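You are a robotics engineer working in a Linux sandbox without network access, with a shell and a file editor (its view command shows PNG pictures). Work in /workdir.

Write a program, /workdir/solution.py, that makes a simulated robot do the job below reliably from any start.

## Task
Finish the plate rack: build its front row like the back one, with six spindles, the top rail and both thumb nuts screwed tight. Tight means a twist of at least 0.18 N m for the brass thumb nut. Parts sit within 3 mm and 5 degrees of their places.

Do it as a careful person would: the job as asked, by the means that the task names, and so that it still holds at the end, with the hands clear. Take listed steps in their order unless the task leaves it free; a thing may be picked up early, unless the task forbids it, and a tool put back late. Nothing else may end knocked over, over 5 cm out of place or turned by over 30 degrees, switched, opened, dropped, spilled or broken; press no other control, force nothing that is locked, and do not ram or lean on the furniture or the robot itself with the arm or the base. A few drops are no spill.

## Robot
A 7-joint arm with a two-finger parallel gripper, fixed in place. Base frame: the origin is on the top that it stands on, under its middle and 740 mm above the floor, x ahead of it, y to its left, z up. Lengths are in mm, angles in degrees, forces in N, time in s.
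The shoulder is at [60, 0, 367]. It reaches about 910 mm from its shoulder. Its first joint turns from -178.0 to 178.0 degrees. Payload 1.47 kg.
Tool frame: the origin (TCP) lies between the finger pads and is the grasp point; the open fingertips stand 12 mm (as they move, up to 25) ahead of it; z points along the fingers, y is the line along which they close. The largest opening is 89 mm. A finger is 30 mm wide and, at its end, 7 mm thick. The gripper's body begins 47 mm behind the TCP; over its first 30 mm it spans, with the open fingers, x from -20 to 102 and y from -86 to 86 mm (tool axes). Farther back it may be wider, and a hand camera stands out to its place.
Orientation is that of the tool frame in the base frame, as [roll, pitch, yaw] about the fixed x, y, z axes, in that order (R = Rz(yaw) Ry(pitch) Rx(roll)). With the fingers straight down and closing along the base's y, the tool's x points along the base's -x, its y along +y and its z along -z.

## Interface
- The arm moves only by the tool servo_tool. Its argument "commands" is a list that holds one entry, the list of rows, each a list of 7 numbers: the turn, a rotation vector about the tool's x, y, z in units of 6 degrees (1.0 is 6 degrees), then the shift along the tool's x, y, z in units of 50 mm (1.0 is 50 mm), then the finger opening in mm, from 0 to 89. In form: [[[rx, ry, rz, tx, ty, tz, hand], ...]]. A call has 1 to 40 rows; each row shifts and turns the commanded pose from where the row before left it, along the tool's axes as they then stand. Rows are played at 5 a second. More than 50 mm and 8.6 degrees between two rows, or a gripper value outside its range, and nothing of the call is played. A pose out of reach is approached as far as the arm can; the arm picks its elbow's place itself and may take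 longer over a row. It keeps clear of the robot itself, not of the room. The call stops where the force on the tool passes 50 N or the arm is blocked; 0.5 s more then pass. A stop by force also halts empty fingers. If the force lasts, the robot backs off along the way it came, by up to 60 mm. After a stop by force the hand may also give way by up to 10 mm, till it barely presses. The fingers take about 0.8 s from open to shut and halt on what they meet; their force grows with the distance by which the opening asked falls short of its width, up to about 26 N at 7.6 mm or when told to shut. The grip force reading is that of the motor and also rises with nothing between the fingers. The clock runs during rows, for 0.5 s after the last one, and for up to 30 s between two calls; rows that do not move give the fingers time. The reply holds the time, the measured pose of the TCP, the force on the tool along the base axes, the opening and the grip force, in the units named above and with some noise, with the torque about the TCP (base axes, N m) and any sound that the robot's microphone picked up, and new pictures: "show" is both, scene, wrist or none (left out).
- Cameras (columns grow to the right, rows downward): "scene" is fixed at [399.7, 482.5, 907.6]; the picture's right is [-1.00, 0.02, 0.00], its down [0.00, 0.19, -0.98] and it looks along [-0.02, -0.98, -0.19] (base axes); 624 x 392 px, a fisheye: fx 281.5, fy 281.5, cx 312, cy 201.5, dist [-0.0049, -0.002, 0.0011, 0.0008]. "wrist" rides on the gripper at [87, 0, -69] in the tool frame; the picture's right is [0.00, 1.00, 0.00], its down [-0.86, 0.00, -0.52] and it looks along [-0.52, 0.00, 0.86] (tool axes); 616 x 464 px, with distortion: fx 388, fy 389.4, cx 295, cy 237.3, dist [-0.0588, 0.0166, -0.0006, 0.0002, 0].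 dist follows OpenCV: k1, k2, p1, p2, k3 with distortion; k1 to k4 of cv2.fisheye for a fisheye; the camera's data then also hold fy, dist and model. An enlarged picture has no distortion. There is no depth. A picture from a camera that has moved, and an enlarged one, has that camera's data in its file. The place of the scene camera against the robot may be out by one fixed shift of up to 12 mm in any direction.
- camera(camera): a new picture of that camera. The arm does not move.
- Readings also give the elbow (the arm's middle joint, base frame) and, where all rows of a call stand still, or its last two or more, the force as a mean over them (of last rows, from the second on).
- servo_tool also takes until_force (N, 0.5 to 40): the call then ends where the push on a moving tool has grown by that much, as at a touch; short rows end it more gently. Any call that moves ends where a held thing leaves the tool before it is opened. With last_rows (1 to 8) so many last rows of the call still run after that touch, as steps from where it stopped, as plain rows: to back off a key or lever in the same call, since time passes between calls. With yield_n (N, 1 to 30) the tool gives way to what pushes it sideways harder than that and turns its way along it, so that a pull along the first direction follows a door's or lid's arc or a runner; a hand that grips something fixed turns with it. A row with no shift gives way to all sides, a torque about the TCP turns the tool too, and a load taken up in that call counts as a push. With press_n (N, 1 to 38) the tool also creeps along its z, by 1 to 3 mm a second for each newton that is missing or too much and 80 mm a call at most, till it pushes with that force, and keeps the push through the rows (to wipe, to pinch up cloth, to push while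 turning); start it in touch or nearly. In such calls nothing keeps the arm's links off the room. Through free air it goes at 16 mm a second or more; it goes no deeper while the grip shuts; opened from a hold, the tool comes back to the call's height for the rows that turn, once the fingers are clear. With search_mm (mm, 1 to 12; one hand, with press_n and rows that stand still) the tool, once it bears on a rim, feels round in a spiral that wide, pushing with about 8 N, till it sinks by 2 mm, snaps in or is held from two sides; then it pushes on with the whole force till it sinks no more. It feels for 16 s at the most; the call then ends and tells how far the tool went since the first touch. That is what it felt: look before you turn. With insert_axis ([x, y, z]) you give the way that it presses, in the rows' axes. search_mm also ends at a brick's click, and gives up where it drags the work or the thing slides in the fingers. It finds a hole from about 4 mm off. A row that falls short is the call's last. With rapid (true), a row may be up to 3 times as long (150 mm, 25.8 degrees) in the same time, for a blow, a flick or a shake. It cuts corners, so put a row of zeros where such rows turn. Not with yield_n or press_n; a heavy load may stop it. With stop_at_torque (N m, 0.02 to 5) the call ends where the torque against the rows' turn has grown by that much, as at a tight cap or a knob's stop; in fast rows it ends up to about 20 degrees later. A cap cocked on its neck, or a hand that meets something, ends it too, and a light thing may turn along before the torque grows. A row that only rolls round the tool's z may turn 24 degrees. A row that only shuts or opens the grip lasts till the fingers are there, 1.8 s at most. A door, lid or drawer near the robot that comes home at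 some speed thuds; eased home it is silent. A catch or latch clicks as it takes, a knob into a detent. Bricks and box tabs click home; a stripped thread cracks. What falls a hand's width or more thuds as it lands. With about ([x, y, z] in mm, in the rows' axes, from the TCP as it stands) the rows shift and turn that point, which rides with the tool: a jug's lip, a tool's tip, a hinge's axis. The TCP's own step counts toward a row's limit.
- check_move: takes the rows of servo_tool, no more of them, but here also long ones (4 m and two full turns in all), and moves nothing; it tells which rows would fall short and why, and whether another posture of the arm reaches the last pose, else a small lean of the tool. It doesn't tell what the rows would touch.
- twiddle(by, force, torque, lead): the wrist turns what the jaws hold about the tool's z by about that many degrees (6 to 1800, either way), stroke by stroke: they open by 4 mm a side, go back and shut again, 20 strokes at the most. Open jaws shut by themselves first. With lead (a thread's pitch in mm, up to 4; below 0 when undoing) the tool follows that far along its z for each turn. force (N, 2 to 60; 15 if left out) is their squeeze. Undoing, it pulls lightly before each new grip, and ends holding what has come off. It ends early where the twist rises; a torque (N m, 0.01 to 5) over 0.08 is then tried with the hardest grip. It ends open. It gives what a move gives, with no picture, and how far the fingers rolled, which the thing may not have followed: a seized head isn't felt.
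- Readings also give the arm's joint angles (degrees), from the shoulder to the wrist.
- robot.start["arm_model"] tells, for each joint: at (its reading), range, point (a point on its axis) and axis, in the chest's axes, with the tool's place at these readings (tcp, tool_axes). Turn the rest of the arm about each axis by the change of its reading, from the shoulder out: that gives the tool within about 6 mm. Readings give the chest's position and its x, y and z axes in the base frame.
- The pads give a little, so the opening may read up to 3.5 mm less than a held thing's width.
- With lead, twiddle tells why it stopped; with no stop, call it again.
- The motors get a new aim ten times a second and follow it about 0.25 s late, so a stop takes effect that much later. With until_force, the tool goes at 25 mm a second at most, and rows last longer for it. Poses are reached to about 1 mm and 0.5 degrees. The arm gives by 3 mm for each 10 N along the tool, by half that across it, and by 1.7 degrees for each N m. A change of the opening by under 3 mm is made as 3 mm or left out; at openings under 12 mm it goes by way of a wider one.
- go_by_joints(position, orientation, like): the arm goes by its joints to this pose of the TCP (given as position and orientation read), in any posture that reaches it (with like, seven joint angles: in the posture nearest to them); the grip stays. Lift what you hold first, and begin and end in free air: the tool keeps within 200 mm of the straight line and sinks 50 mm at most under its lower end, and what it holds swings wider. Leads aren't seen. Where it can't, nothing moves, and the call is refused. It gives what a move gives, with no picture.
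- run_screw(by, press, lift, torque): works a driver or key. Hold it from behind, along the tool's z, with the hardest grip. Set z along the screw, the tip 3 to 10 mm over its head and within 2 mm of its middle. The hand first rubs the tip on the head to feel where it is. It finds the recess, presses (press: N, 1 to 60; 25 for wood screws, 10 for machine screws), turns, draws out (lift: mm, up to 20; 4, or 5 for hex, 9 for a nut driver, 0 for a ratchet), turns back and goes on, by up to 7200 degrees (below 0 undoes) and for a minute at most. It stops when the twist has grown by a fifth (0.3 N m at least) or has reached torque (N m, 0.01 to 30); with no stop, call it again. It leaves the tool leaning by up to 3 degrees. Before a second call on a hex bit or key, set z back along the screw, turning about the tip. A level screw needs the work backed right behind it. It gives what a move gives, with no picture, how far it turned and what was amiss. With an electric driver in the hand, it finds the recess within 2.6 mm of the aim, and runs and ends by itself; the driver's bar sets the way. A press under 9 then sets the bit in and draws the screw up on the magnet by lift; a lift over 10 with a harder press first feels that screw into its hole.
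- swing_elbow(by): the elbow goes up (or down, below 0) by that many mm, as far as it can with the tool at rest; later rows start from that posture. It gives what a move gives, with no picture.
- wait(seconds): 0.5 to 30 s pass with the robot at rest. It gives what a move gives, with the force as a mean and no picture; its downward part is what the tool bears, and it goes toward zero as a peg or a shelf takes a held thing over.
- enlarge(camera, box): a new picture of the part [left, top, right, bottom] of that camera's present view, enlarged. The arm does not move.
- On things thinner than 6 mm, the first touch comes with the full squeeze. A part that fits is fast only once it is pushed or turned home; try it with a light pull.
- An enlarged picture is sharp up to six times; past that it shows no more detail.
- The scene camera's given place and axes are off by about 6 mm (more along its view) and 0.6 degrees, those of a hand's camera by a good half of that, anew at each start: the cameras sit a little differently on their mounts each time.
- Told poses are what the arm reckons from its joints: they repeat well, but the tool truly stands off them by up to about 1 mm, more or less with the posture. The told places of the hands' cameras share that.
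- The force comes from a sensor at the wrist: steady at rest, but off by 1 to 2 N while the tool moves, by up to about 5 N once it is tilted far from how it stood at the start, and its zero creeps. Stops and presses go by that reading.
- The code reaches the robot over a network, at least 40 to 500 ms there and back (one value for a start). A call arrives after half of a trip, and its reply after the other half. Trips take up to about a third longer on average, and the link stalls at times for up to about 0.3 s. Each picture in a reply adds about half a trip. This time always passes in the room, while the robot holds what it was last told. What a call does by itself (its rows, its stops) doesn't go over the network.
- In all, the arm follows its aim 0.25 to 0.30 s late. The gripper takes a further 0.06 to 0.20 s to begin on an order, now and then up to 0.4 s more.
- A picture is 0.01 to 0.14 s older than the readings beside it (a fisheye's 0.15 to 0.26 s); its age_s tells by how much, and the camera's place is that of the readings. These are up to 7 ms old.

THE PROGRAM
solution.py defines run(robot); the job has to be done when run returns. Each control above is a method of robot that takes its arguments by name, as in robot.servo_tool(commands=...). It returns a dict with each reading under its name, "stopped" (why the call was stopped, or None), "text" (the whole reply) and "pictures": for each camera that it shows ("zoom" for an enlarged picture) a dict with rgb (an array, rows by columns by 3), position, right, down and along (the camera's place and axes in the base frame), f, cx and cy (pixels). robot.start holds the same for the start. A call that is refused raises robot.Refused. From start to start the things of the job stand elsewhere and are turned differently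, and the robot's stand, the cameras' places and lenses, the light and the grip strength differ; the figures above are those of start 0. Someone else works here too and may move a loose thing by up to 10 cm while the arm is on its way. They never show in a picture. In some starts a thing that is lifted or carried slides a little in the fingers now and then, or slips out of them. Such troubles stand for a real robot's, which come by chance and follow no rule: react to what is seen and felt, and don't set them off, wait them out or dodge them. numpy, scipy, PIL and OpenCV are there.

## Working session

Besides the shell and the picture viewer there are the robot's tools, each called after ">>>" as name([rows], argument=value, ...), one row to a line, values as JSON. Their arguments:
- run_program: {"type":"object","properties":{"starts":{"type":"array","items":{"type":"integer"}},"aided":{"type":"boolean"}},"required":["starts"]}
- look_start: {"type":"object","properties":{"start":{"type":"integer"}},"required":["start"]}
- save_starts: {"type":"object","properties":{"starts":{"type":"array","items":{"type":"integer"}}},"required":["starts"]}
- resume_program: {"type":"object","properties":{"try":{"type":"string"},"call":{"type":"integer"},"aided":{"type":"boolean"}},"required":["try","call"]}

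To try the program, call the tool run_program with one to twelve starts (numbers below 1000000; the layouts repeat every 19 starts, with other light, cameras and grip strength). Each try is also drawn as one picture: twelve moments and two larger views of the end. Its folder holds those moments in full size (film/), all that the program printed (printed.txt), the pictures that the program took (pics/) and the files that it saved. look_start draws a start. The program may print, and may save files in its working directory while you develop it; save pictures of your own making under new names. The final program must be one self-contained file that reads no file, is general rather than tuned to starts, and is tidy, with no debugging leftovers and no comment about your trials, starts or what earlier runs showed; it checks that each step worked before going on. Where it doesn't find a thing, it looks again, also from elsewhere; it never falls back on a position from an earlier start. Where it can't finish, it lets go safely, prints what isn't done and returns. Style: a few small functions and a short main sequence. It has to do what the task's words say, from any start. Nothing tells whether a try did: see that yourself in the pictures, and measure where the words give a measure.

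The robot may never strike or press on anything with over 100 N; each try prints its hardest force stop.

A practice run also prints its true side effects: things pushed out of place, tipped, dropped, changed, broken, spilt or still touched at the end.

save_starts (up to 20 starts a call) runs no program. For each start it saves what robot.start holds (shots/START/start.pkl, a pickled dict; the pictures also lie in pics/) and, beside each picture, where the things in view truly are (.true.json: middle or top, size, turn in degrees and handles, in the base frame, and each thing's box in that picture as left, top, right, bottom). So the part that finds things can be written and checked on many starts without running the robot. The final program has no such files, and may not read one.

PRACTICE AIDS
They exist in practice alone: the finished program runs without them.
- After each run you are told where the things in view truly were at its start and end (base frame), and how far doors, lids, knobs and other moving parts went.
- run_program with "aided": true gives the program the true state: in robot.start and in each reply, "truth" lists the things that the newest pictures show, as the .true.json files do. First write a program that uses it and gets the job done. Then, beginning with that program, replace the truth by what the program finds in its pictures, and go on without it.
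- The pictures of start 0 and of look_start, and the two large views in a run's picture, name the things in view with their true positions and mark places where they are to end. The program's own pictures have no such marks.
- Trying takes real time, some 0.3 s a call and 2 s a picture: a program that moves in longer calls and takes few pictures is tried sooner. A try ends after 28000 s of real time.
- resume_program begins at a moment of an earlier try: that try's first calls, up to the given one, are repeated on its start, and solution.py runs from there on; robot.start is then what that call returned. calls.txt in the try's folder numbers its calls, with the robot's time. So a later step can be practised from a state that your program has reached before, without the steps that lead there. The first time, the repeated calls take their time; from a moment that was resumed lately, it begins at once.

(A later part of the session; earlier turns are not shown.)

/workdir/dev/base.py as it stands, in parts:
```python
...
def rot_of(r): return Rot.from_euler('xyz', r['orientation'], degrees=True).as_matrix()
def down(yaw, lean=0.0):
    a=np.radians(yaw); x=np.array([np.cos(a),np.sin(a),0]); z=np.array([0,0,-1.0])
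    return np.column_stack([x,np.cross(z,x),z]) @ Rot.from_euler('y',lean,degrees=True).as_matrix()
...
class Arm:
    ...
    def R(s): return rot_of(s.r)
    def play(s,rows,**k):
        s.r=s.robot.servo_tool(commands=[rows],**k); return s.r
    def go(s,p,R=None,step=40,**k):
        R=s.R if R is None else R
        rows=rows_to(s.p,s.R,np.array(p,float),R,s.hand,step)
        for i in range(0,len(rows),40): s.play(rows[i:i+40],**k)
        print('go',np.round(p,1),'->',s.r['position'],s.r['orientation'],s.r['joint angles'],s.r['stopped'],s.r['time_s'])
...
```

>>> run_program(starts=[6], aided=true)

```text
start 6: the program ran to its end; ended at 22 s after 17 calls; force stops 0; side effects: none; picture: runs/003_start6/film.png
truly, at the start (base frame, mm): plate rack middle [351.0, 406.0, 111.0], turned -90.0 degrees; maple spindle middle [277.0, 646.0, 100.0], turned -90.0 degrees; maple spindle middle [347.0, 646.0, 100.0], turned -90.0 degrees; maple spindle middle [417.0, 646.0, 100.0], turned -90.0 degrees; maple spindle middle [274.0, 166.0, 100.0], turned -90.0 degrees; maple spindle middle [344.0, 166.0, 100.0], turned -90.0 degrees; maple spindle middle [414.0, 166.0, 100.0], turned -90.0 degrees; walnut top rail middle [196.0, 407.0, 33.0], turned -90.0 degrees; brass thumb nut middle [202.0, 647.0, 22.0], turned -90.0 degrees; brass thumb nut middle [199.0, 167.0, 22.0], turned -90.0 degrees; plate rack kit board middle [316.0, 406.0, 19.0], turned -90.0 degrees
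truly, at the end (base frame, mm): plate rack middle [351.0, 406.0, 111.0], turned -90.0 degrees; maple spindle middle [277.0, 646.0, 100.0], turned -90.0 degrees; maple spindle middle [347.0, 646.0, 100.0], turned -90.0 degrees; maple spindle middle [417.0, 646.0, 100.0], turned -90.0 degrees; maple spindle middle [274.0, 166.0, 100.0], turned -90.0 degrees; maple spindle middle [344.0, 166.0, 100.0], turned -90.0 degrees; maple spindle middle [414.0, 166.0, 100.0], turned -90.0 degrees; walnut top rail middle [196.0, 407.0, 33.0], turned -90.0 degrees; brass thumb nut middle [202.0, 647.0, 22.0], turned -90.0 degrees; brass thumb nut middle [199.0, 167.0, 22.0], turned -90.0 degrees; plate rack kit board middle [316.0, 406.0, 19.0], turned -90.0 degrees
, 'size': [12.0, 12.0, 172.0], 'yaw': -90.0, 'tilt': 0, 'foot_top_z': [14.0, 186.0]}, {'name': 'maple spindle', 'centre': [347.0, 646.0, 100.0], 'size': [12.0, 12.0, 172.0], 'yaw': -90.0, 'tilt': 0, 'foot_top_z': [14.0, 186.0]}, {'name': 'maple spindle', 'centre': [417.0, 646.0, 100.0], 'size': [12.0, 12.0, 172.0], 'yaw': -90.0, 'tilt': 0, 'foot_top_z': [14.0, 186.0]}, {'name': 'maple spindle', 'centre': [274.0, 166.0, 100.0], 'size': [12.0, 12.0, 172.0], 'yaw': -90.0, 'tilt': 0, 'foot_top_z': [14.0, 186.0]}, {'name': 'maple spindle', 'centre': [344.0, 166.0, 100.0], 'size': [12.0, 12.0, 172.0], 'yaw': -90.0, 'tilt': 0, 'foot_top_z': [14.0, 186.0]}, {'name': 'maple spindle', 'centre': [414.0, 166.0, 100.0], 'size': [12.0, 12.0, 172.0], 'yaw': -90.0, 'tilt': 0, 'foot_top_z': [14.0, 186.0]}, {'name': 'walnut top rail', 'centre': [196.0, 407.0, 33.0], 'size': [330.0, 28.0, 18.0], 'yaw': -90.0, 'tilt': 0, 'foot_top_z': [24.0, 42.0]}, {'name': 'brass thumb nut', 'centre': [202.0, 647.0, 22.0], 'size': [25.0, 25.0, 16.0], 'yaw':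 -90.0, 'tilt': 0, 'foot_top_z': [14.0, 30.0]}, {'name': 'brass thumb nut', 'centre': [199.0, 167.0, 22.0], 'size': [25.0, 25.0, 16.0], 'yaw': -90.0, 'tilt': 0, 'foot_top_z': [14.0, 30.0]}, {'name': 'plate rack kit board', 'centre': [316.0, 406.0, 19.0], 'size': [600.0, 320.0, 38.0], 'yaw': -90.0, 'tilt': 0, 'foot_top_z': [0.0, 38.0]}]
go [330 406 420] -> [330.5, 406.4, 419.9] [180.0, -19.7, 180.0] [56.0, 12.6, -8.4, 85.7, 16.3, 95.2, -132.8] None 3.5
go [296 406 250] -> [295.1, 406.2, 250.7] [-180.0, -0.5, 179.8] [62.5, 5.4, -2.8, 123.7, 0.9, 51.1, -120.6] None 6.0
3.05 times; it has an f, cx and cy of its own
{'position': array([209.8, 406.1, 320.1]), 'right': array([ 0.0021,  1.    , -0.0014]), 'down': array([ 0.8597, -0.0012,  0.5108]), 'along': array([ 0.5108, -0.0022, -0.8597]), 'f': 1185.3, 'cx': 292.5, 'cy': 330.0, 'age_s': 0.052} (462, 616, 3)
go [296 256 240] -> [295.9, 256.2, 239.6] [179.9, 0.0, -179.7] [59.3, -16.6, -12.0, 149.2, -4.6, 47.0, -129.4] None 9.2
go [406 256 240] -> [405.9, 256.2, 240.7] [-179.9, 0.1, 180.0] [55.0, -0.7, -18.4, 133.0, -0.5, 47.7, -143.1] None 12.8
go [220 256 240] -> [220.9, 256.9, 239.1] [-179.9, 0.1, 180.0] [63.4, -26.1, -5.6, 157.2, -3.4, 48.9, -119.4] None 16.9
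go [200 226 110] -> [200.1, 225.0, 109.6] [-179.8, 0.0, 180.0] [63.7, -6.4, -6.4, 170.2, -2.9, 16.4, -119.8] None 18.6
go [200 406 240] -> [199.7, 406.1, 241.0] [-179.8, 0.1, 180.0] [68.9, -0.8, 2.2, 132.9, -0.2, 48.0, -108.9] None 21.4
```

```bash
cd /workdir; ls -R runs/003_start6 | head -60; cut -c1-300 runs/003_start6/printed.txt; cat runs/003_start6/calls.txt | cut -c1-200
```

```text
runs/003_start6:
calls.txt
film
film.png
pics
printed.txt
shots.pkl
solution.py

runs/003_start6/film:
00_0s.png
01_0s.png
02_6s.png
03_6s.png
04_6s.png
05_13s.png
06_13s.png
07_19s.png
08_19s.png
09_19s.png
10_22s.png
11_22s.png

runs/003_start6/pics:
000_scene.json
000_scene.png
000_wrist.json
000_wrist.png
002_wrist.json
002_wrist.png
004_wrist.json
004_wrist.png
007_wrist.json
007_wrist.png
008_zoom.json
008_zoom.png
010_wrist.json
010_wrist.png
011_zoom.json
011_zoom.png
014_wrist.json
014_wrist.png
015_zoom.json
015_zoom.png
019_wrist.json
019_wrist.png
[{'name': 'plate rack', 'centre': [351.0, 406.0, 111.0], 'size': [340.0, 170.0, 194.0], 'yaw': -90.0, 'tilt': 0, 'foot_top_z': [14.0, 208.0]}, {'name': 'maple spindle', 'centre': [277.0, 646.0, 100.0], 'size': [12.0, 12.0, 172.0], 'yaw': -90.0, 'tilt': 0, 'foot_top_z': [14.0, 186.0]}, {'name': 'mapl
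go [200 406 420] -> [200.2, 405.2, 420.1] [179.9, -0.1, -180.0] [68.3, -9.9, 2.3, 112.3, 0.5, 77.6, -109.5] None 1.1
taken
dict_keys(['stopped', 'text', 'taken', 'truth', 'pictures'])
[{'name': 'plate rack', 'centre': [351.0, 406.0, 111.0], 'size': [340.0, 170.0, 194.0], 'yaw': -90.0, 'tilt': 0, 'foot_top_z': [14.0, 208.0]}, {'name': 'maple spindle', 'centre': [277.0, 646.0, 100.0], 'size': [12.0, 12.0, 172.0], 'yaw': -90.0, 'tilt': 0, 'foot_top_z': [14.0, 186.0]}, {'name': 'mapl
go [330 406 420] -> [330.5, 406.4, 419.9] [180.0, -19.7, 180.0] [56.0, 12.6, -8.4, 85.7, 16.3, 95.2, -132.8] None 3.5
go [296 406 250] -> [295.1, 406.2, 250.7] [-180.0, -0.5, 179.8] [62.5, 5.4, -2.8, 123.7, 0.9, 51.1, -120.6] None 6.0
3.05 times; it has an f, cx and cy of its own
{'position': array([209.8, 406.1, 320.1]), 'right': array([ 0.0021,  1.    , -0.0014]), 'down': array([ 0.8597, -0.0012,  0.5108]), 'along': array([ 0.5108, -0.0022, -0.8597]), 'f': 1185.3, 'cx': 292.5, 'cy': 330.0, 'age_s': 0.052} (462, 616, 3)
go [296 256 240] -> [295.9, 256.2, 239.6] [179.9, 0.0, -179.7] [59.3, -16.6, -12.0, 149.2, -4.6, 47.0, -129.4] None 9.2
go [406 256 240] -> [405.9, 256.2, 240.7] [-179.9, 0.1, 180.0] [55.0, -0.7, -18.4, 133.0, -0.5, 47.7, -143.1] None 12.8
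go [220 256 240] -> [220.9, 256.9, 239.1] [-179.9, 0.1, 180.0] [63.4, -26.1, -5.6, 157.2, -3.4, 48.9, -119.4] None 16.9
go [200 226 110] -> [200.1, 225.0, 109.6] [-179.8, 0.0, 180.0] [63.7, -6.4, -6.4, 170.2, -2.9, 16.4, -119.8] None 18.6
go [200 406 240] -> [199.7, 406.1, 241.0] [-179.8, 0.1, 180.0] [68.9, -0.8, 2.2, 132.9, -0.2, 48.0, -108.9] None 21.4
1 1.1 s servo_tool
2 1.6 s camera
3 3.5 s servo_tool
4 3.9 s camera
5 6.0 s servo_tool
6 6.5 s camera
7 7.2 s enlarge
8 9.2 s servo_tool
9 9.6 s camera
10 10.2 s enlarge
11 12.8 s servo_tool
12 13.3 s camera
13 13.9 s enlarge
14 16.9 s servo_tool
15 18.6 s servo_tool
16 19.1 s camera
17 21.4 s servo_tool
```

View /workdir/runs/003_start6/film.png

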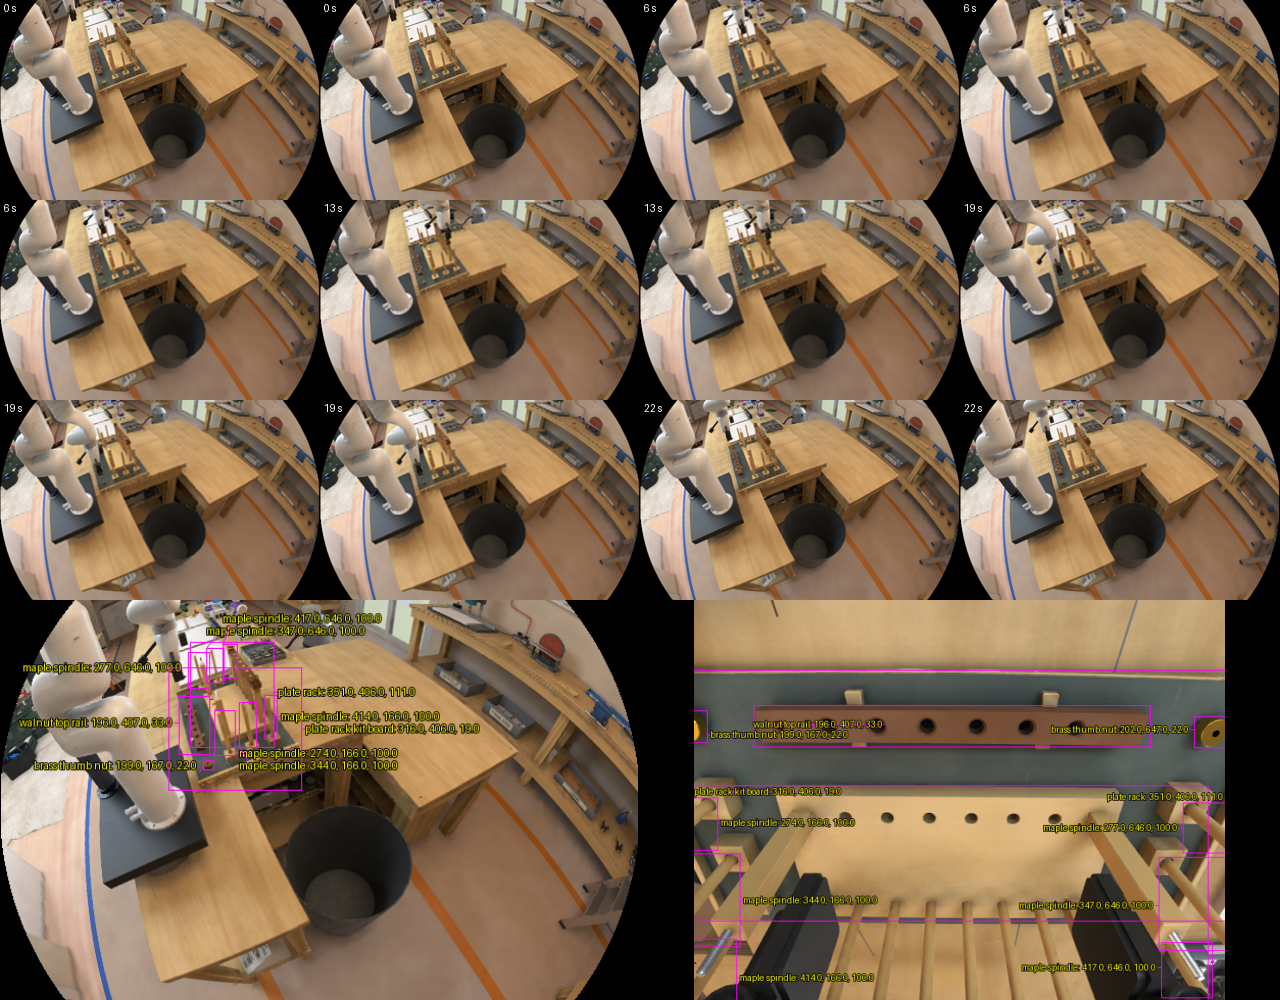

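```bash
cd /workdir; cat > dev/mont.py <<'EOF'
import sys
from PIL import Image
out=sys.argv[1]; cols=int(sys.argv[2]); sc=float(sys.argv[3]); fs=sys.argv[4:]
W,H=int(616*sc),int(464*sc)
M=Image.new('RGB',(W*cols,H*((len(fs)+cols-1)//cols)))
for i,f in enumerate(fs):
    im=Image.open(f).convert('RGB'); k=min(W/im.width,H/im.height)
    M.paste(im.resize((int(im.width*k),int(im.height*k)),Image.LANCZOS),((i%cols)*W,(i//cols)*H))
M.save(out)
EOF
cd runs/003_start6/pics; python3 /workdir/dev/mont.py /workdir/pics/m.png 3 1 002_wrist.png 004_wrist.png 007_wrist.png 008_zoom.png 010_wrist.png 011_zoom.png 014_wrist.png 015_zoom.png 019_wrist.png
```

```text
(no output)
```

View /workdir/pics/m.png

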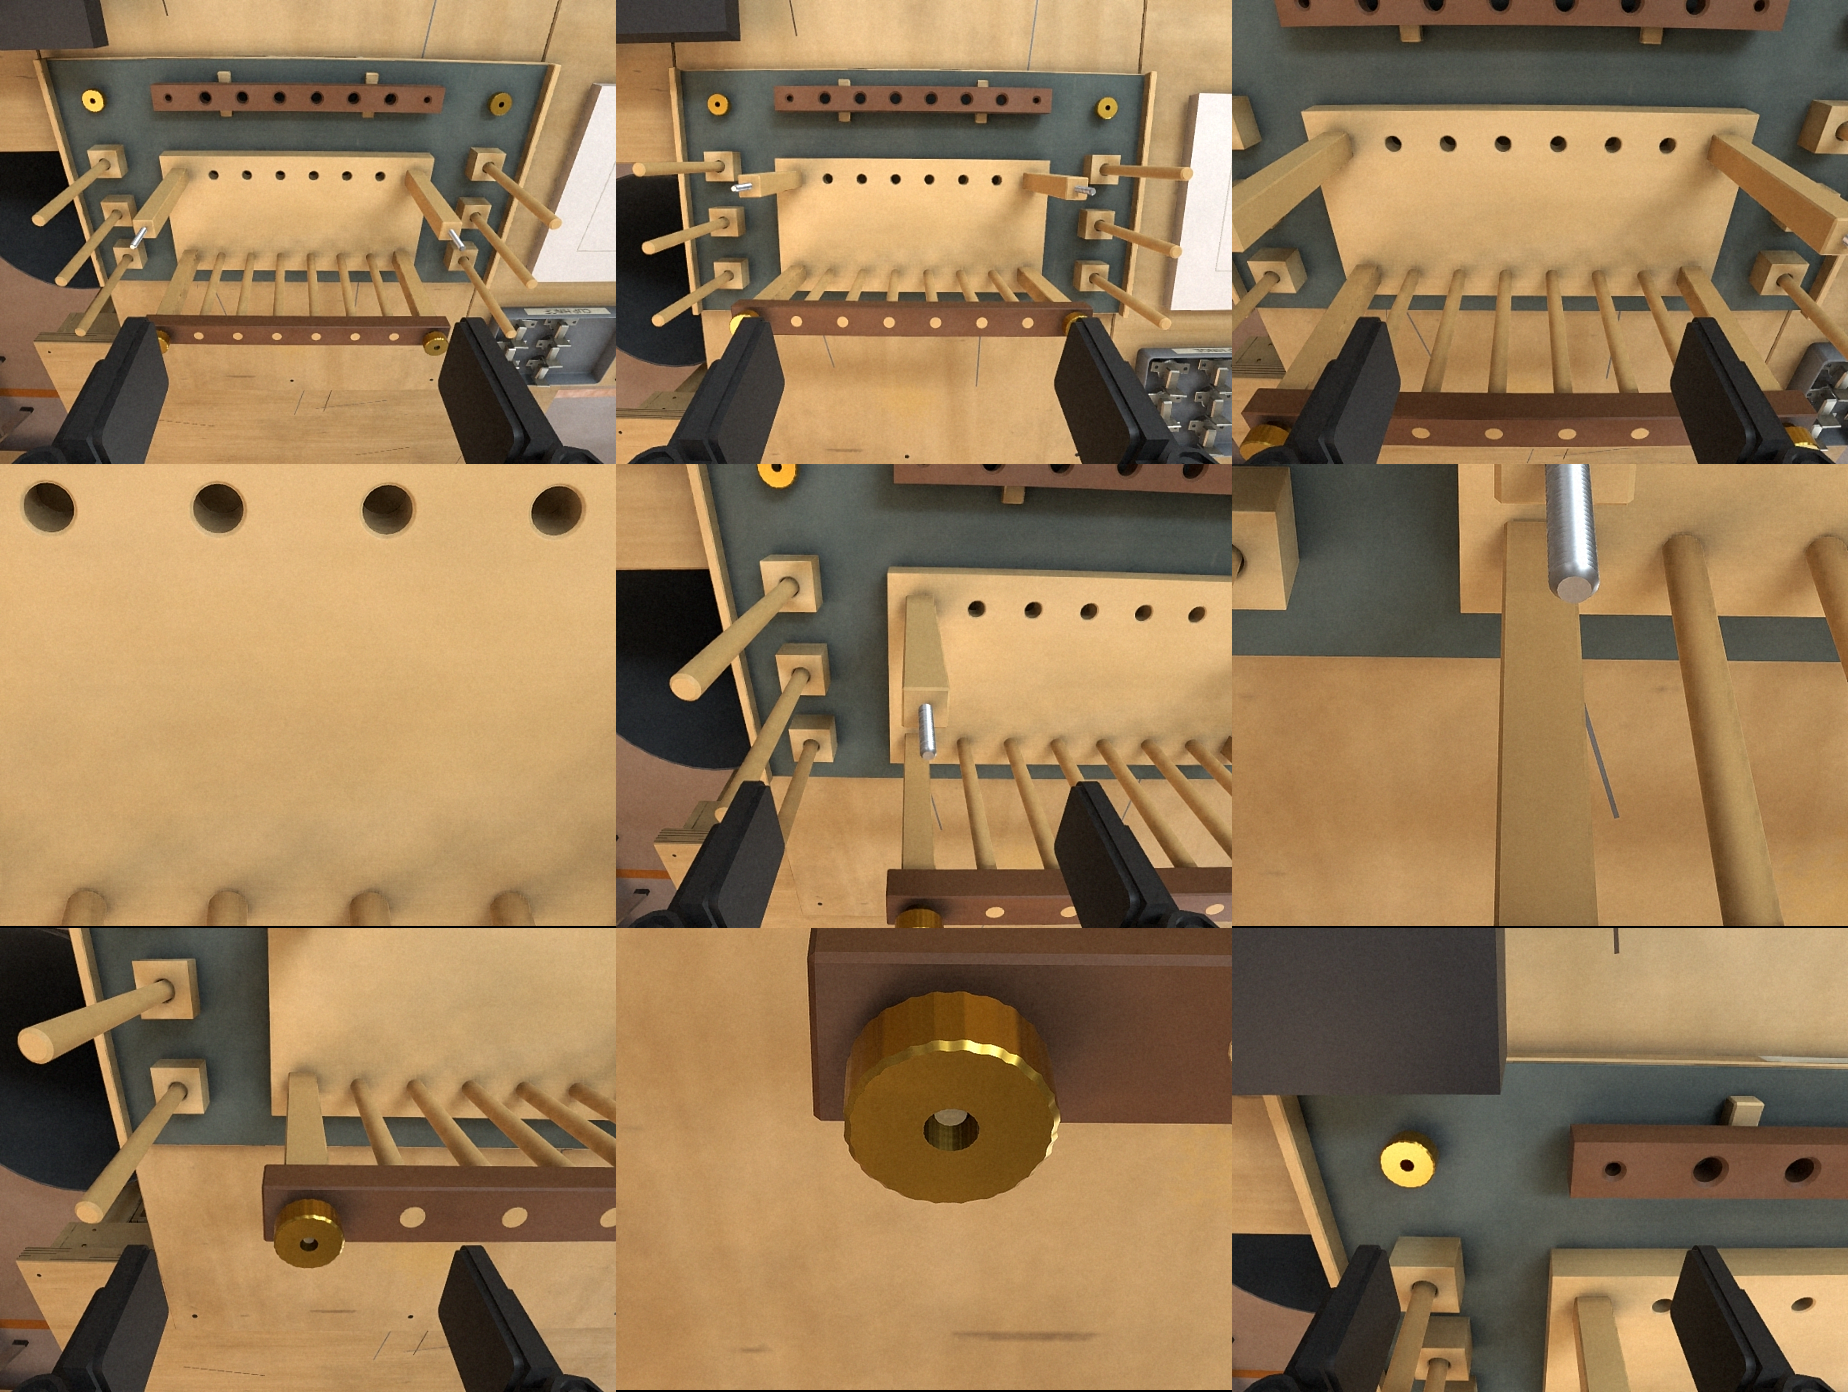

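```bash
cd /workdir; cat > dev/cam.py <<'EOF'
import numpy as np, cv2
def axes(p): return np.column_stack([p['right'],p['down'],p['along']])
def K(p): return np.array([[p['f'],0,p['cx']],[0,p.get('fy',p['f']),p['cy']],[0,0,1.]])
def D(p): return np.array(p.get('dist',np.zeros(5)),float)
def ray(p,uv):
    x=cv2.undistortPoints(np.array(uv,float).reshape(-1,1,2),K(p),D(p)).reshape(-1,2)
    d=np.column_stack([x,np.ones(len(x))])@axes(p).T
    return d/np.linalg.norm(d,axis=1)[:,None]
def onz(p,uv,z):
    d=ray(p,uv); return p['position']+d*((z-p['position'][2])/d[:,2])[:,None]
def tri(obs):
    A=np.zeros((3,3));b=np.zeros(3)
    for p,uv in obs:
        d=ray(p,uv)[0]; M=np.eye(3)-np.outer(d,d); A+=M; b+=M@p['position']
    return np.linalg.solve(A,b)
EOF
cat > dev/t1.py <<'EOF'
import pickle, sys; sys.path.insert(0,'dev')
from cam import *; from base import *
np.set_printoptions(precision=2,suppress=True,linewidth=150)
for s in range(19):
    d=pickle.load(open(f'shots/{s}/start.pkl','rb')); p=d['pictures']['wrist']; R=rot_of(d)
    print(s,R.T@(p['position']-d['position']),Rot.from_matrix(R.T@axes(p)).as_euler('xyz',degrees=True),p['f'],p['fy'],p['cx'],p['cy'],p['dist'].tolist())
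S=pickle.load(open('runs/003_start6/shots.pkl','rb'))
P=[s['pic'] for s in S]
def loc(P):
    P=np.atleast_2d(P); return np.column_stack([-(P[:,1]-406.3),P[:,0]-351,P[:,2]])
print('hole',loc(tri([(P[0],(213.5,175)),(P[1],(828-616,179)),(P[2],(1393-1232,144)),(P[4],(976-616,608-464))])))
print('holes',loc(onz(P[2],[(x-1232,144) for x in (1393,1448,1503,1558,1613,1667)],32)))
print('stud tip',loc(tri([(P[0],(133,246)),(P[1],(734-616,189)),(P[4],(928-616,755-464))])))
print('stud foot',loc(tri([(P[0],(143,230)),(P[1],(749-616,186)),(P[4],(926-616,708-464))])))
print('spindle top',loc(tri([(P[0],(38,220)),(P[1],(638-616,169)),(P[4],(685-616,687-464))])))
print('nut',loc(tri([(P[0],(93,101)),(P[1],(718-616,105)),(P[8],(1407-1232,1165-928))])))
print('back dot',loc(tri([(P[0],(199,336)),(P[1],(797-616,322)),(P[6],(412,1217-928)),(P[4],(995-616,912-464))])))
print('back dots',loc(onz(P[1],[(x-616,322.5) for x in (797,843,889,935,982,1028)],186)))
print('rail holes',loc(onz(P[1],[(x-616,99) for x in (790,825,860,896,931,966,1002,1036)],42)))
print('back nut',loc(onz(P[6],[(309,1245-928)],208)))
EOF
python3 dev/t1.py
```

```text
0 [ 85.5   0.6 -69.3] [-31.15   0.04  89.96] 388.0 389.4 295.0 237.3 [-0.0588, 0.0166, -0.0006, 0.0002, 0.0]
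1 [ 87.2   0.6 -69.5] [-31.09   0.04  89.99] 388.0 389.4 295.0 237.3 [-0.0588, 0.0166, -0.0006, 0.0002, 0.0]
2 [ 86.6    0.55 -69.1 ] [-31.2    0.01  90.06] 388.0 389.4 295.0 237.3 [-0.0588, 0.0166, -0.0006, 0.0002, 0.0]
3 [ 87.    1.  -69.3] [-31.14  -0.05  89.98] 388.0 389.4 295.0 237.3 [-0.0588, 0.0166, -0.0006, 0.0002, 0.0]
4 [ 87.5   0.1 -69.4] [-31.16   0.04  89.87] 388.0 389.4 295.0 237.3 [-0.0588, 0.0166, -0.0006, 0.0002, 0.0]
5 [ 87.5  -0.8 -69.2] [-31.2   -0.08  90.01] 388.0 389.4 295.0 237.3 [-0.0588, 0.0166, -0.0006, 0.0002, 0.0]
6 [ 85.6  -0.2 -69.2] [-31.2   -0.06  90.02] 388.0 389.4 295.0 237.3 [-0.0588, 0.0166, -0.0006, 0.0002, 0.0]
7 [ 88.2   -0.75 -69.1 ] [-31.24   0.03  90.06] 388.0 389.4 295.0 237.3 [-0.0588, 0.0166, -0.0006, 0.0002, 0.0]
8 [ 87.8  -0.4 -69.1] [-31.15   0.15  90.  ] 388.0 389.4 295.0 237.3 [-0.0588, 0.0166, -0.0006, 0.0002, 0.0]
9 [ 86.5  -0.6 -68.6] [-31.16   0.03  90.02] 388.0 389.4 295.0 237.3 [-0.0588, 0.0166, -0.0006, 0.0002, 0.0]
10 [ 85.9   -0.62 -69.3 ] [-31.11   0.14  89.91] 388.0 389.4 295.0 237.3 [-0.0588, 0.0166, -0.0006, 0.0002, 0.0]
11 [ 86.2  -0.9 -69.4] [-31.03   0.07  89.95] 388.0 389.4 295.0 237.3 [-0.0588, 0.0166, -0.0006, 0.0002, 0.0]
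12 [ 86.6   0.7 -69.5] [-31.09  -0.07  90.02] 388.0 389.4 295.0 237.3 [-0.0588, 0.0166, -0.0006, 0.0002, 0.0]
13 [ 87.5  -0.3 -69. ] [-31.07   0.04  90.03] 388.0 389.4 295.0 237.3 [-0.0588, 0.0166, -0.0006, 0.0002, 0.0]
14 [ 86.8   -1.12 -69.  ] [-31.14  -0.01  89.99] 388.0 389.4 295.0 237.3 [-0.0588, 0.0166, -0.0006, 0.0002, 0.0]
15 [ 86.72   1.07 -69.15] [-31.29   0.07  90.02] 388.0 389.4 295.0 237.3 [-0.0588, 0.0166, -0.0006, 0.0002, 0.0]
16 [ 86.6  -0.9 -69.3] [-31.11  -0.01  89.94] 388.0 389.4 295.0 237.3 [-0.0588, 0.0166, -0.0006, 0.0002, 0.0]
17 [ 86.52  -1.4  -69.35] [-31.15  -0.03  89.96] 388.0 389.4 295.0 237.3 [-0.0588, 0.0166, -0.0006, 0.0002, 0.0]
18 [ 86.08   0.9  -69.05] [-31.21   0.    90.12] 388.0 389.4 295.0 237.3 [-0.0588, 0.0166, -0.0006, 0.0002, 0.0]
hole [[103.55 -52.68  32.4 ]]
holes [[ 103.07  -52.75   32.  ]
 [  60.86  -52.38   32.  ]
 [  19.03  -52.16   32.  ]
 [ -22.66  -52.11   32.  ]
 [ -64.47  -52.21   32.  ]
 [-105.87  -52.45   32.  ]]
stud tip [[144.76 -54.12 201.81]]
stud foot [[144.74 -54.6  173.03]]
spindle top [[236.54 -70.6  183.76]]
nut [[ 238.3  -142.78   24.79]]
back dot [[103.97  66.08 189.94]]
back dots [[ 104.73   67.81  186.  ]
 [  62.58   67.52  186.  ]
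 [  20.77   67.37  186.  ]
 [ -20.92   67.36  186.  ]
 [ -63.61   67.49  186.  ]
 [-105.7    67.76  186.  ]]
rail holes [[ 142.65 -146.35   42.  ]
 [ 101.4  -145.94   42.  ]
 [  60.4  -145.65   42.  ]
 [  18.41 -145.49   42.  ]
 [ -22.36 -145.48   42.  ]
 [ -63.18 -145.6    42.  ]
 [-105.32 -145.86   42.  ]
 [-145.36 -146.23   42.  ]]
back nut [[145.58  63.35 208.  ]]
```

```bash
cd /workdir; cat dev/base.py > solution.py; cat >> solution.py <<'EOF'
def show(r,tag=''):
    print(tag,r['time_s'],r['position'],r['orientation'],'F',r['ft_force'],r['ft_torque'],'open',r['opening'],r['finger_force'],r['stopped'])
def run(robot):
    a=Arm(robot)
    a.go([274,166,300],down(180))
    for i in range(3): show(a.play([[0,0,0,0,0,0,89]]),'zero')
    show(robot.wait(seconds=1),'wait')
    for i in range(6): show(a.play([[0,0,0,0.3/50,0,0,89]]),'x+.3')
    for i in range(6): show(a.play([[0,0,0,-0.3/50,0,0,89]]),'x-.3')
    for i in range(4): show(a.play([[0,0,0,0,0,0.3/50,89]]),'z+.3')
    for i in range(4): show(a.play([[0,0,0.2/6,0,0,0,89]]),'rz+.2')
    for i in range(4): a.go([274,166,300],down(180))
    for i in range(3): a.go([300,200,250],down(180))
    r=a.play([[0,0,0,0,0,0,89]],show='wrist'); print(r['text'])
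    p=r['pictures']['wrist']; print(a.R.T@(p['position']-a.p))
    for i in range(3): a.go([300,400,300],down(90))
    r=a.play([[0,0,0,0,0,0,89]],show='wrist')
    p=r['pictures']['wrist']; print(a.R.T@(p['position']-a.p))
    print(robot.check_move(commands=[[[0,0,15,0,0,0,89],[0,0,15,0,0,0,89],[0,0,15,0,0,0,89],[0,0,0,0,-20,0,89]]]))
    r=robot.go_by_joints(position=[300,400,300],orientation=[180,0,0]); print(r['text'])
EOF
```

```text
(no output)
```

>>> run_program(starts=[6])

```text
start 6: the program ran to its end; ended at 52 s after 39 calls; force stops 0; side effects: none; picture: runs/004_start6/film.png
truly, at the start (base frame, mm): plate rack middle [351.0, 406.0, 111.0], turned -90.0 degrees; maple spindle middle [277.0, 646.0, 100.0], turned -90.0 degrees; maple spindle middle [347.0, 646.0, 100.0], turned -90.0 degrees; maple spindle middle [417.0, 646.0, 100.0], turned -90.0 degrees; maple spindle middle [274.0, 166.0, 100.0], turned -90.0 degrees; maple spindle middle [344.0, 166.0, 100.0], turned -90.0 degrees; maple spindle middle [414.0, 166.0, 100.0], turned -90.0 degrees; walnut top rail middle [196.0, 407.0, 33.0], turned -90.0 degrees; brass thumb nut middle [202.0, 647.0, 22.0], turned -90.0 degrees; brass thumb nut middle [199.0, 167.0, 22.0], turned -90.0 degrees; plate rack kit board middle [316.0, 406.0, 19.0], turned -90.0 degrees
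truly, at the end (base frame, mm): plate rack middle [351.0, 406.0, 111.0], turned -90.0 degrees; maple spindle middle [277.0, 646.0, 100.0], turned -90.0 degrees; maple spindle middle [347.0, 646.0, 100.0], turned -90.0 degrees; maple spindle middle [417.0, 646.0, 100.0], turned -90.0 degrees; maple spindle middle [274.0, 166.0, 100.0], turned -90.0 degrees; maple spindle middle [344.0, 166.0, 100.0], turned -90.0 degrees; maple spindle middle [414.0, 166.0, 100.0], turned -90.0 degrees; walnut top rail middle [196.0, 407.0, 33.0], turned -90.0 degrees; brass thumb nut middle [202.0, 647.0, 22.0], turned -90.0 degrees; brass thumb nut middle [199.0, 167.0, 22.0], turned -90.0 degrees; plate rack kit board middle [316.0, 406.0, 19.0], turned -90.0 degrees
8.8] [180.0, 0.0, 179.5] F [0.0, -0.2, -0.3] [0.05, 0.0, -0.01] open 88.8 0.2 None
go [274 166 300] -> [273.4, 166.2, 299.8] [180.0, 0.0, 179.5] [55.1, -41.4, -15.4, 155.4, -11.2, 65.4, -131.4] None 32.8
go [274 166 300] -> [273.4, 166.2, 299.7] [-180.0, 0.0, 180.0] [55.2, -41.4, -15.6, 155.4, -11.2, 65.4, -131.8] None 33.9
go [274 166 300] -> [274.4, 165.5, 301.0] [-180.0, 0.0, 180.0] [55.1, -41.4, -15.7, 155.2, -11.3, 65.5, -132.0] None 35.2
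go [274 166 300] -> [275.0, 166.5, 299.8] [-180.0, 0.0, 180.0] [55.2, -41.0, -15.7, 155.2, -11.3, 65.2, -131.9] None 36.3
go [300 200 250] -> [298.8, 200.0, 249.2] [-179.8, -0.2, 180.0] [57.8, -26.3, -17.8, 154.5, -10.0, 51.4, -132.0] None 37.7
go [300 200 250] -> [300.3, 200.3, 250.4] [180.0, 0.0, -180.0] [57.7, -26.4, -17.9, 154.4, -10.1, 51.3, -132.1] None 38.9
go [300 200 250] -> [300.3, 200.4, 250.4] [180.0, 0.0, -180.0] [57.7, -26.4, -17.9, 154.4, -10.1, 51.3, -132.1] None 40.1
time_s: 41.4
position: [300.3, 200.4, 250.4]
orientation: [180.0, 0.0, -180.0]
ft_force: [0.2, -0.1, -0.1]
mean force: [0.16, -0.24, -0.03]
ft_torque: [0.02, 0.03, 0.0]
opening: 88.8
finger_force: 0.0
joint angles: [57.7, -26.4, -17.9, 154.4, -10.1, 51.3, -132.1]
elbow: [28.0, -81.0, 652.0]
joints allow a turn about the tool's z of: [340.0, -80.0]
chest position: [-0.2, -0.1, 367.2]
chest axes: [[1.0, 0.0, 0.0], [0.0, 1.0, 0.0], [0.0, 0.0, 1.0]]
[ 85.8  -0.3 -69.5]
go [300 400 300] -> [299.2, 399.6, 300.8] [180.0, -0.2, 90.3] [56.5, 0.7, 2.5, 120.6, 0.1, 58.5, -31.3] None 45.0
go [300 400 300] -> [299.7, 400.0, 299.3] [179.6, 0.0, 89.9] [56.6, 0.9, 2.6, 120.6, -0.4, 58.3, -30.4] None 46.1
go [300 400 300] -> [300.7, 399.7, 300.5] [180.0, -0.2, 89.9] [56.4, 0.9, 2.4, 120.5, 0.2, 58.4, -31.1] None 47.3
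[ 86.44438727   1.12877425 -69.20074984]
{'stopped': None, 'text': "would fall short: row 3, 4 (row 3: the arm would meet the robot's body; short by 0.0 mm and 41.0 degrees; another posture of the arm reaches the last pose)", 'would fall short': "row 3, 4 (row 3: the arm would meet the robot's body; short by 0.0 mm and 41.0 degrees; another posture of the arm reaches the last pose)", 'pictures': {}}
time_s: 52.2
position: [300.0, 400.1, 300.0]
orientation: [179.9, -0.1, 0.0]
ft_force: [0.1, -0.2, 0.0]
ft_torque: [0.04, 0.01, 0.0]
opening: 88.8
finger_force: 0.0
joint angles: [55.5, 1.0, 3.7, 120.4, -0.2, 58.6, 59.3]
elbow: [90.0, 49.1, 659.1]
chest position: [-0.2, -0.1, 367.2]
chest axes: [[1.0, 0.0, 0.0], [0.0, 1.0, 0.0], [0.0, 0.0, 1.0]]
```

```bash
cd /workdir; cat $(ls -d runs/*/ | tail -1)printed.txt | cut -c1-700
```

```text
go [274 166 300] -> [273.5, 165.5, 299.7] [179.9, -0.1, -180.0] [55.2, -41.5, -15.7, 155.4, -11.2, 65.4, -131.9] None 2.5
zero 3.7 [273.3, 166.3, 300.2] [180.0, 0.0, -180.0] F [0.0, 0.3, 0.2] [-0.04, 0.0, -0.01] open 88.8 0.0 None
zero 4.8 [273.3, 166.3, 300.2] [180.0, 0.0, -180.0] F [0.3, 0.3, 0.1] [-0.04, 0.04, -0.01] open 88.8 0.1 None
zero 6.0 [273.3, 166.3, 300.2] [180.0, 0.0, -180.0] F [0.0, 0.2, 0.0] [-0.02, 0.01, 0.0] open 88.8 0.1 None
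wait 8.0 [273.3, 166.3, 300.2] [180.0, 0.0, -180.0] F [0.0, 0.1, 0.1] [-0.02, 0.0, 0.0] open 88.8 0.1 None
x+.3 9.2 [273.3, 166.3, 300.2] [180.0, 0.0, -180.0] F [0.2, 0.2, 0.1] [-0.02, 0.03, -0.01] open 88.8 0.0 None
x+.3 10.3 [273.3, 166.3, 300.2] [180.0, 0.0, -180.0] F [-0.1, 0.2, 0.0] [-0.02, -0.01, 0.0] open 88.8 0.0 None
x+.3 11.5 [273.3, 166.3, 300.2] [180.0, 0.0, -180.0] F [0.0, 0.0, 0.2] [0.0, 0.01, -0.01] open 88.8 0.1 None
x+.3 12.7 [273.3, 166.3, 300.2] [180.0, 0.0, -180.0] F [0.0, -0.2, 0.1] [0.03, 0.0, 0.0] open 88.8 0.0 None
x+.3 13.9 [273.3, 166.3, 300.2] [180.0, 0.0, -180.0] F [0.0, 0.3, -0.1] [-0.04, 0.0, 0.0] open 88.8 0.0 None
x+.3 15.1 [272.1, 165.5, 300.2] [180.0, 0.0, -180.0] F [0.0, -0.1, -0.1] [0.02, 0.01, -0.01] open 88.8 0.1 None
x-.3 16.3 [272.1, 165.5, 300.2] [180.0, 0.0, -180.0] F [0.0, -0.1, 0.1] [0.03, 0.01, -0.01] open 88.8 0.1 None
x-.3 17.4 [273.7, 166.2, 300.1] [180.0, 0.0, -180.0] F [0.0, -0.1, 0.2] [0.02, -0.01, -0.01] open 88.8 0.1 None
x-.3 18.6 [273.6, 166.2, 300.1] [180.0, 0.0, -180.0] F [-0.1, 0.0, 0.2] [0.0, -0.01, 0.0] open 88.8 0.0 None
x-.3 19.8 [273.6, 166.2, 300.1] [180.0, 0.0, -180.0] F [0.1, 0.0, 0.2] [0.0, 0.01, 0.0] open 88.8 0.0 None
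x-.3 20.9 [273.6, 166.2, 300.1] [180.0, 0.0, -180.0] F [0.1, -0.2, -0.1] [0.03, 0.01, -0.01] open 88.8 0.0 None
x-.3 22.1 [274.6, 165.6, 299.9] [180.0, 0.0, -180.0] F [0.0, 0.1, 0.0] [0.0, 0.0, 0.0] open 88.8 0.2 None
z+.3 23.2 [274.5, 165.6, 299.8] [180.0, 0.0, -180.0] F [-0.1, -0.2, -0.1] [0.04, -0.02, 0.0] open 88.8 0.0 None
z+.3 24.4 [274.5, 165.6, 299.9] [180.0, 0.0, -180.0] F [0.0, -0.1, -0.1] [0.02, 0.0, 0.0] open 88.8 0.0 None
z+.3 25.7 [274.6, 165.6, 298.7] [180.0, 0.0, -180.0] F [0.0, -0.2, -0.1] [0.04, 0.0, -0.01] open 88.8 0.0 None
z+.3 26.9 [274.6, 165.6, 298.8] [180.0, 0.0, -180.0] F [0.0, -0.1, -0.1] [0.03, 0.0, 0.0] open 88.8 0.0 None
rz+.2 28.1 [274.6, 165.6, 298.8] [180.0, 0.0, -180.0] F [0.2, -0.1, -0.1] [0.03, 0.03, 0.0] open 88.8 0.1 None
rz+.2 29.2 [274.6, 165.6, 298.8] [180.0, 0.0, 179.5] F [0.1, 0.0, -0.4] [0.02, 0.02, 0.0] open 88.8 0.1 None
rz+.2 30.4 [274.6, 165.6, 298.8] [180.0, 0.0, 179.5] F [0.1, -0.2, -0.2] [0.04, 0.02, 0.0] open 88.8 0.0 None
rz+.2 31.6 [274.6, 165.6, 298.8] [180.0, 0.0, 179.5] F [0.0, -0.2, -0.3] [0.05, 0.0, -0.01] open 88.8 0.2 None
go [274 166 300] -> [273.4, 166.2, 299.8] [180.0, 0.0, 179.5] [55.1, -41.4, -15.4, 155.4, -11.2, 65.4, -131.4] None 32.8
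go [274 166 300] -> [273.4, 166.2, 299.7] [-180.0, 0.0, 180.0] [55.2, -41.4, -15.6, 155.4, -11.2, 65.4, -131.8] None 33.9
go [274 166 300] -> [274.4, 165.5, 301.0] [-180.0, 0.0, 180.0] [55.1, -41.4, -15.7, 155.2, -11.3, 65.5, -132.0] None 35.2
go [274 166 300] -> [275.0, 166.5, 299.8] [-180.0, 0.0, 180.0] [55.2, -41.0, -15.7, 155.2, -11.3, 65.2, -131.9] None 36.3
go [300 200 250] -> [298.8, 200.0, 249.2] [-179.8, -0.2, 180.0] [57.8, -26.3, -17.8, 154.5, -10.0, 51.4, -132.0] None 37.7
go [300 200 250] -> [300.3, 200.3, 250.4] [180.0, 0.0, -180.0] [57.7, -26.4, -17.9, 154.4, -10.1, 51.3, -132.1] None 38.9
go [300 200 250] -> [300.3, 200.4, 250.4] [180.0, 0.0, -180.0] [57.7, -26.4, -17.9, 154.4, -10.1, 51.3, -132.1] None 40.1
time_s: 41.4
position: [300.3, 200.4, 250.4]
orientation: [180.0, 0.0, -180.0]
ft_force: [0.2, -0.1, -0.1]
mean force: [0.16, -0.24, -0.03]
ft_torque: [0.02, 0.03, 0.0]
opening: 88.8
finger_force: 0.0
joint angles: [57.7, -26.4, -17.9, 154.4, -10.1, 51.3, -132.1]
elbow: [28.0, -81.0, 652.0]
joints allow a turn about the tool's z of: [340.0, -80.0]
chest position: [-0.2, -0.1, 367.2]
chest axes: [[1.0, 0.0, 0.0], [0.0, 1.0, 0.0], [0.0, 0.0, 1.0]]
[ 85.8  -0.3 -69.5]
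go [300 400 300] -> [299.2, 399.6, 300.8] [180.0, -0.2, 90.3] [56.5, 0.7, 2.5, 120.6, 0.1, 58.5, -31.3] None 45.0
go [300 400 300] -> [299.7, 400.0, 299.3] [179.6, 0.0, 89.9] [56.6, 0.9, 2.6, 120.6, -0.4, 58.3, -30.4] None 46.1
go [300 400 300] -> [300.7, 399.7, 300.5] [180.0, -0.2, 89.9] [56.4, 0.9, 2.4, 120.5, 0.2, 58.4, -31.1] None 47.3
[ 86.44438727   1.12877425 -69.20074984]
{'stopped': None, 'text': "would fall short: row 3, 4 (row 3: the arm would meet the robot's body; short by 0.0 mm and 41.0 degrees; another posture of the arm reaches the last pose)", 'would fall short': "row 3, 4 (row 3: the arm would meet the robot's body; short by 0.0 mm and 41.0 degrees; another posture of the arm reaches the last pose)", 'pictures': {}}
time_s: 52.2
position: [300.0, 400.1, 300.0]
orientation: [179.9, -0.1, 0.0]
ft_force: [0.1, -0.2, 0.0]
ft_torque: [0.04, 0.01, 0.0]
opening: 88.8
finger_force: 0.0
joint angles: [55.5, 1.0, 3.7, 120.4, -0.2, 58.6, 59.3]
elbow: [90.0, 49.1, 659.1]
chest position: [-0.2, -0.1, 367.2]
chest axes: [[1.0, 0.0, 0.0], [0.0, 1.0, 0.0], [0.0, 0.0, 1.0]]
```

```bash
cd /workdir; cat > dev/base.py <<'EOF'
import numpy as np, cv2, pickle
from scipy.spatial.transform import Rotation as Rot
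np.set_printoptions(precision=2,suppress=True,linewidth=170)
UP=np.array([0,0,1.0])
def rot_of(r): return Rot.from_euler('xyz', r['orientation'], degrees=True).as_matrix()
def wrap(a): return (a+180)%360-180
def rz(a): return Rot.from_euler('z',a,degrees=True).as_matrix()
def down(yaw, lean=0.0):
    return rz(yaw)@np.diag([1.,-1,-1]) @ Rot.from_euler('y',lean,degrees=True).as_matrix()
def azim(p): return np.degrees(np.arctan2(p[1],p[0]-60))
def yaw_of(R): return np.degrees(np.arctan2(R[1,1],R[0,1]))+90
def rows_to(p0,R0,p1,R1,hand,step=40,turn=8):
    rv=Rot.from_matrix(R0.T@R1).as_rotvec()
    n=int(max(1,np.ceil(np.linalg.norm(p1-p0)/step),np.ceil(np.degrees(np.linalg.norm(rv))/turn)))
    rows=[];R=R0
    for i in range(n):
        rows.append([*(np.degrees(rv)/n/6),*(R.T@(p1-p0)/n/50),hand])
        R=R@Rot.from_rotvec(rv/n).as_matrix()
    return [[float(v) for v in r] for r in rows]
def show(r,tag=''):
    extra={k:v for k,v in r.items() if k not in('time_s','position','orientation','ft_force','ft_torque','opening','finger_force','stopped','text','pictures','truth','joint angles','elbow','chest position','chest axes','joints allow a turn about the tool\'s z of','mean force')}
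    print(tag,r['time_s'],r['position'],r['orientation'],'F',r['ft_force'],r['ft_torque'],'op',r['opening'],r['finger_force'],r['stopped'] or '',extra or '')
class Arm:
    def __init__(s,robot):
        s.robot=robot; s.r=robot.start; s.hand=89; s.shots=[]; s.sync()
    def sync(s): s.cp,s.cR=s.p,s.R
    @property
    def p(s): return np.array(s.r['position'],float)
    @property
    def R(s): return rot_of(s.r)
    def play(s,rows,**k):
        s.r=s.robot.servo_tool(commands=[rows],**k); return s.r
    def path(s,poses,step=40,tag='go',**k):
        rows=[]
        for p,R in poses:
            p=np.array(p,float); rows+=rows_to(s.cp,s.cR,p,R,s.hand,step); s.cp,s.cR=p,R
        for i in range(0,len(rows),40):
            s.play(rows[i:i+40],**k)
            if s.r['stopped']: break
        show(s.r,f'{tag} {np.round(s.cp,1)}')
        if s.r['stopped'] or 'press_n' in k or 'yield_n' in k or np.linalg.norm(s.p-s.cp)>5: s.sync()
        return s.r
    def go(s,p,R=None,step=40,**k): return s.path([(p,s.cR if R is None else R)],step,**k)
    def swing(s,p,yaw,lean=0):
        p=np.array(p,float); t0,t1=azim(s.cp),azim(p); y0=yaw_of(s.cR)
        j=s.r['joint angles'][6]; j0=j+wrap(t0-y0-j); j1=wrap(t1-yaw)
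        L0=Rot.from_matrix(down(y0).T@s.cR).as_rotvec(); L1=np.array([0,np.radians(lean),0])
        r0,r1=np.hypot(s.cp[0]-60,s.cp[1]),np.hypot(p[0]-60,p[1])
        dy=(t1-t0)-(j1-j0)
        n=int(max(1,abs(dy)/7.5,np.hypot(np.hypot(r1-r0,p[2]-s.cp[2]),np.radians(t1-t0)*max(r0,r1))/39)+1)
        poses=[]
        for f in np.arange(1,n+1)/n:
            t=np.radians(t0+f*(t1-t0)); r=r0+f*(r1-r0)
            poses.append(([60+r*np.cos(t),r*np.sin(t),s.cp[2]+f*(p[2]-s.cp[2])],down(y0+f*dy)@Rot.from_rotvec(L0+f*(L1-L0)).as_matrix()))
        s.path(poses,tag='swing'); print('   J',s.r['joint angles'])
    def still(s,n=2,tag='still',**k):
        s.play([[0,0,0,0,0,0,s.hand]]*n,**k); show(s.r,tag)
        if 'press_n' in k: s.sync()
        return s.r
    def grip(s,w): s.hand=w; return s.still(1,f'grip {w}')
    def snap(s,box=None,cam='wrist'):
        r=s.robot.camera(camera=cam) if box is None else s.robot.enlarge(camera=cam,box=box)
        pic=list(r['pictures'].values())[0]
        s.shots.append(dict(pic=pic,r={k:v for k,v in s.r.items() if k!='pictures'},box=box))
        return r
def things(truth,name): return [t for t in truth if t['name']==name]
EOF
cat dev/base.py > solution.py; cat >> solution.py <<'EOF'
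def run(robot):
    a=Arm(robot); T=robot.start['truth']
    rack=things(T,'plate rack')[0]; sp=[np.array(t['centre']) for t in things(T,'maple spindle')]
    d=np.mean(sp[3:],0)-np.mean(sp[:3],0); yaw=np.degrees(np.arctan2(d[1],d[0]))
    o=np.array([*rack['centre'][:2],rack['foot_top_z'][0]])
    W=lambda u,v,z: o+rz(yaw)@[u,v,z]
    psi=yaw+90
    a.hand=30
    for i,s in enumerate(sp):
        u=[-105,-63,-21,105,63,21][i]
        a.swing([s[0],s[1],o[2]+260],psi)
        a.go([s[0],s[1],o[2]+215])
        if i==0: a.snap()
        a.go([s[0],s[1],o[2]+165],step=15); a.still()
        a.grip(0); a.still()
        if i==0: a.snap()
        a.go(a.cp+UP*30,step=6)
        a.go(a.cp+UP*180)
        if i==0: a.snap()
        a.swing(W(u,-60,375),psi)
        a.go(W(u,-60,190)); a.still()
        if i in (0,3): a.snap(); a.snap([240,115,360,205])
        a.go(W(u,-60,162),step=1.5,until_force=6,tag='insert'); a.still()
        if i in (0,3): a.snap([240,115,360,205])
        a.grip(26); a.go(W(u,-60,260),down(psi))
    a.snap()
    rail=np.array(things(T,'walnut top rail')[0]['centre'])
    a.hand=45; psi=yaw+180
    a.swing([rail[0],rail[1],o[2]+260],psi)
    a.go([rail[0],rail[1],o[2]+80]); a.snap()
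    a.go([rail[0],rail[1],o[2]+33],step=6,until_force=5); a.still()
    a.grip(0); a.still(); a.snap()
    a.go(a.cp+UP*20,step=6); a.still()
    a.go([rail[0],rail[1],o[2]+240])
    a.go(W(0,-60,240)); a.go(W(0,-60,218),step=10); a.still(); a.snap()
    for z in (212,208,204,200,196,192,188,184,180,176):
        r=a.go(W(0,-60,z),step=1,until_force=8,tag='rail'); a.still()
        if r['stopped']: break
    a.snap(); a.snap(cam='scene')
    a.grip(45); a.go(a.cp+UP*100); a.snap()
    pickle.dump(a.shots,open('shots.pkl','wb'))
EOF
```

```text
(no output)
```

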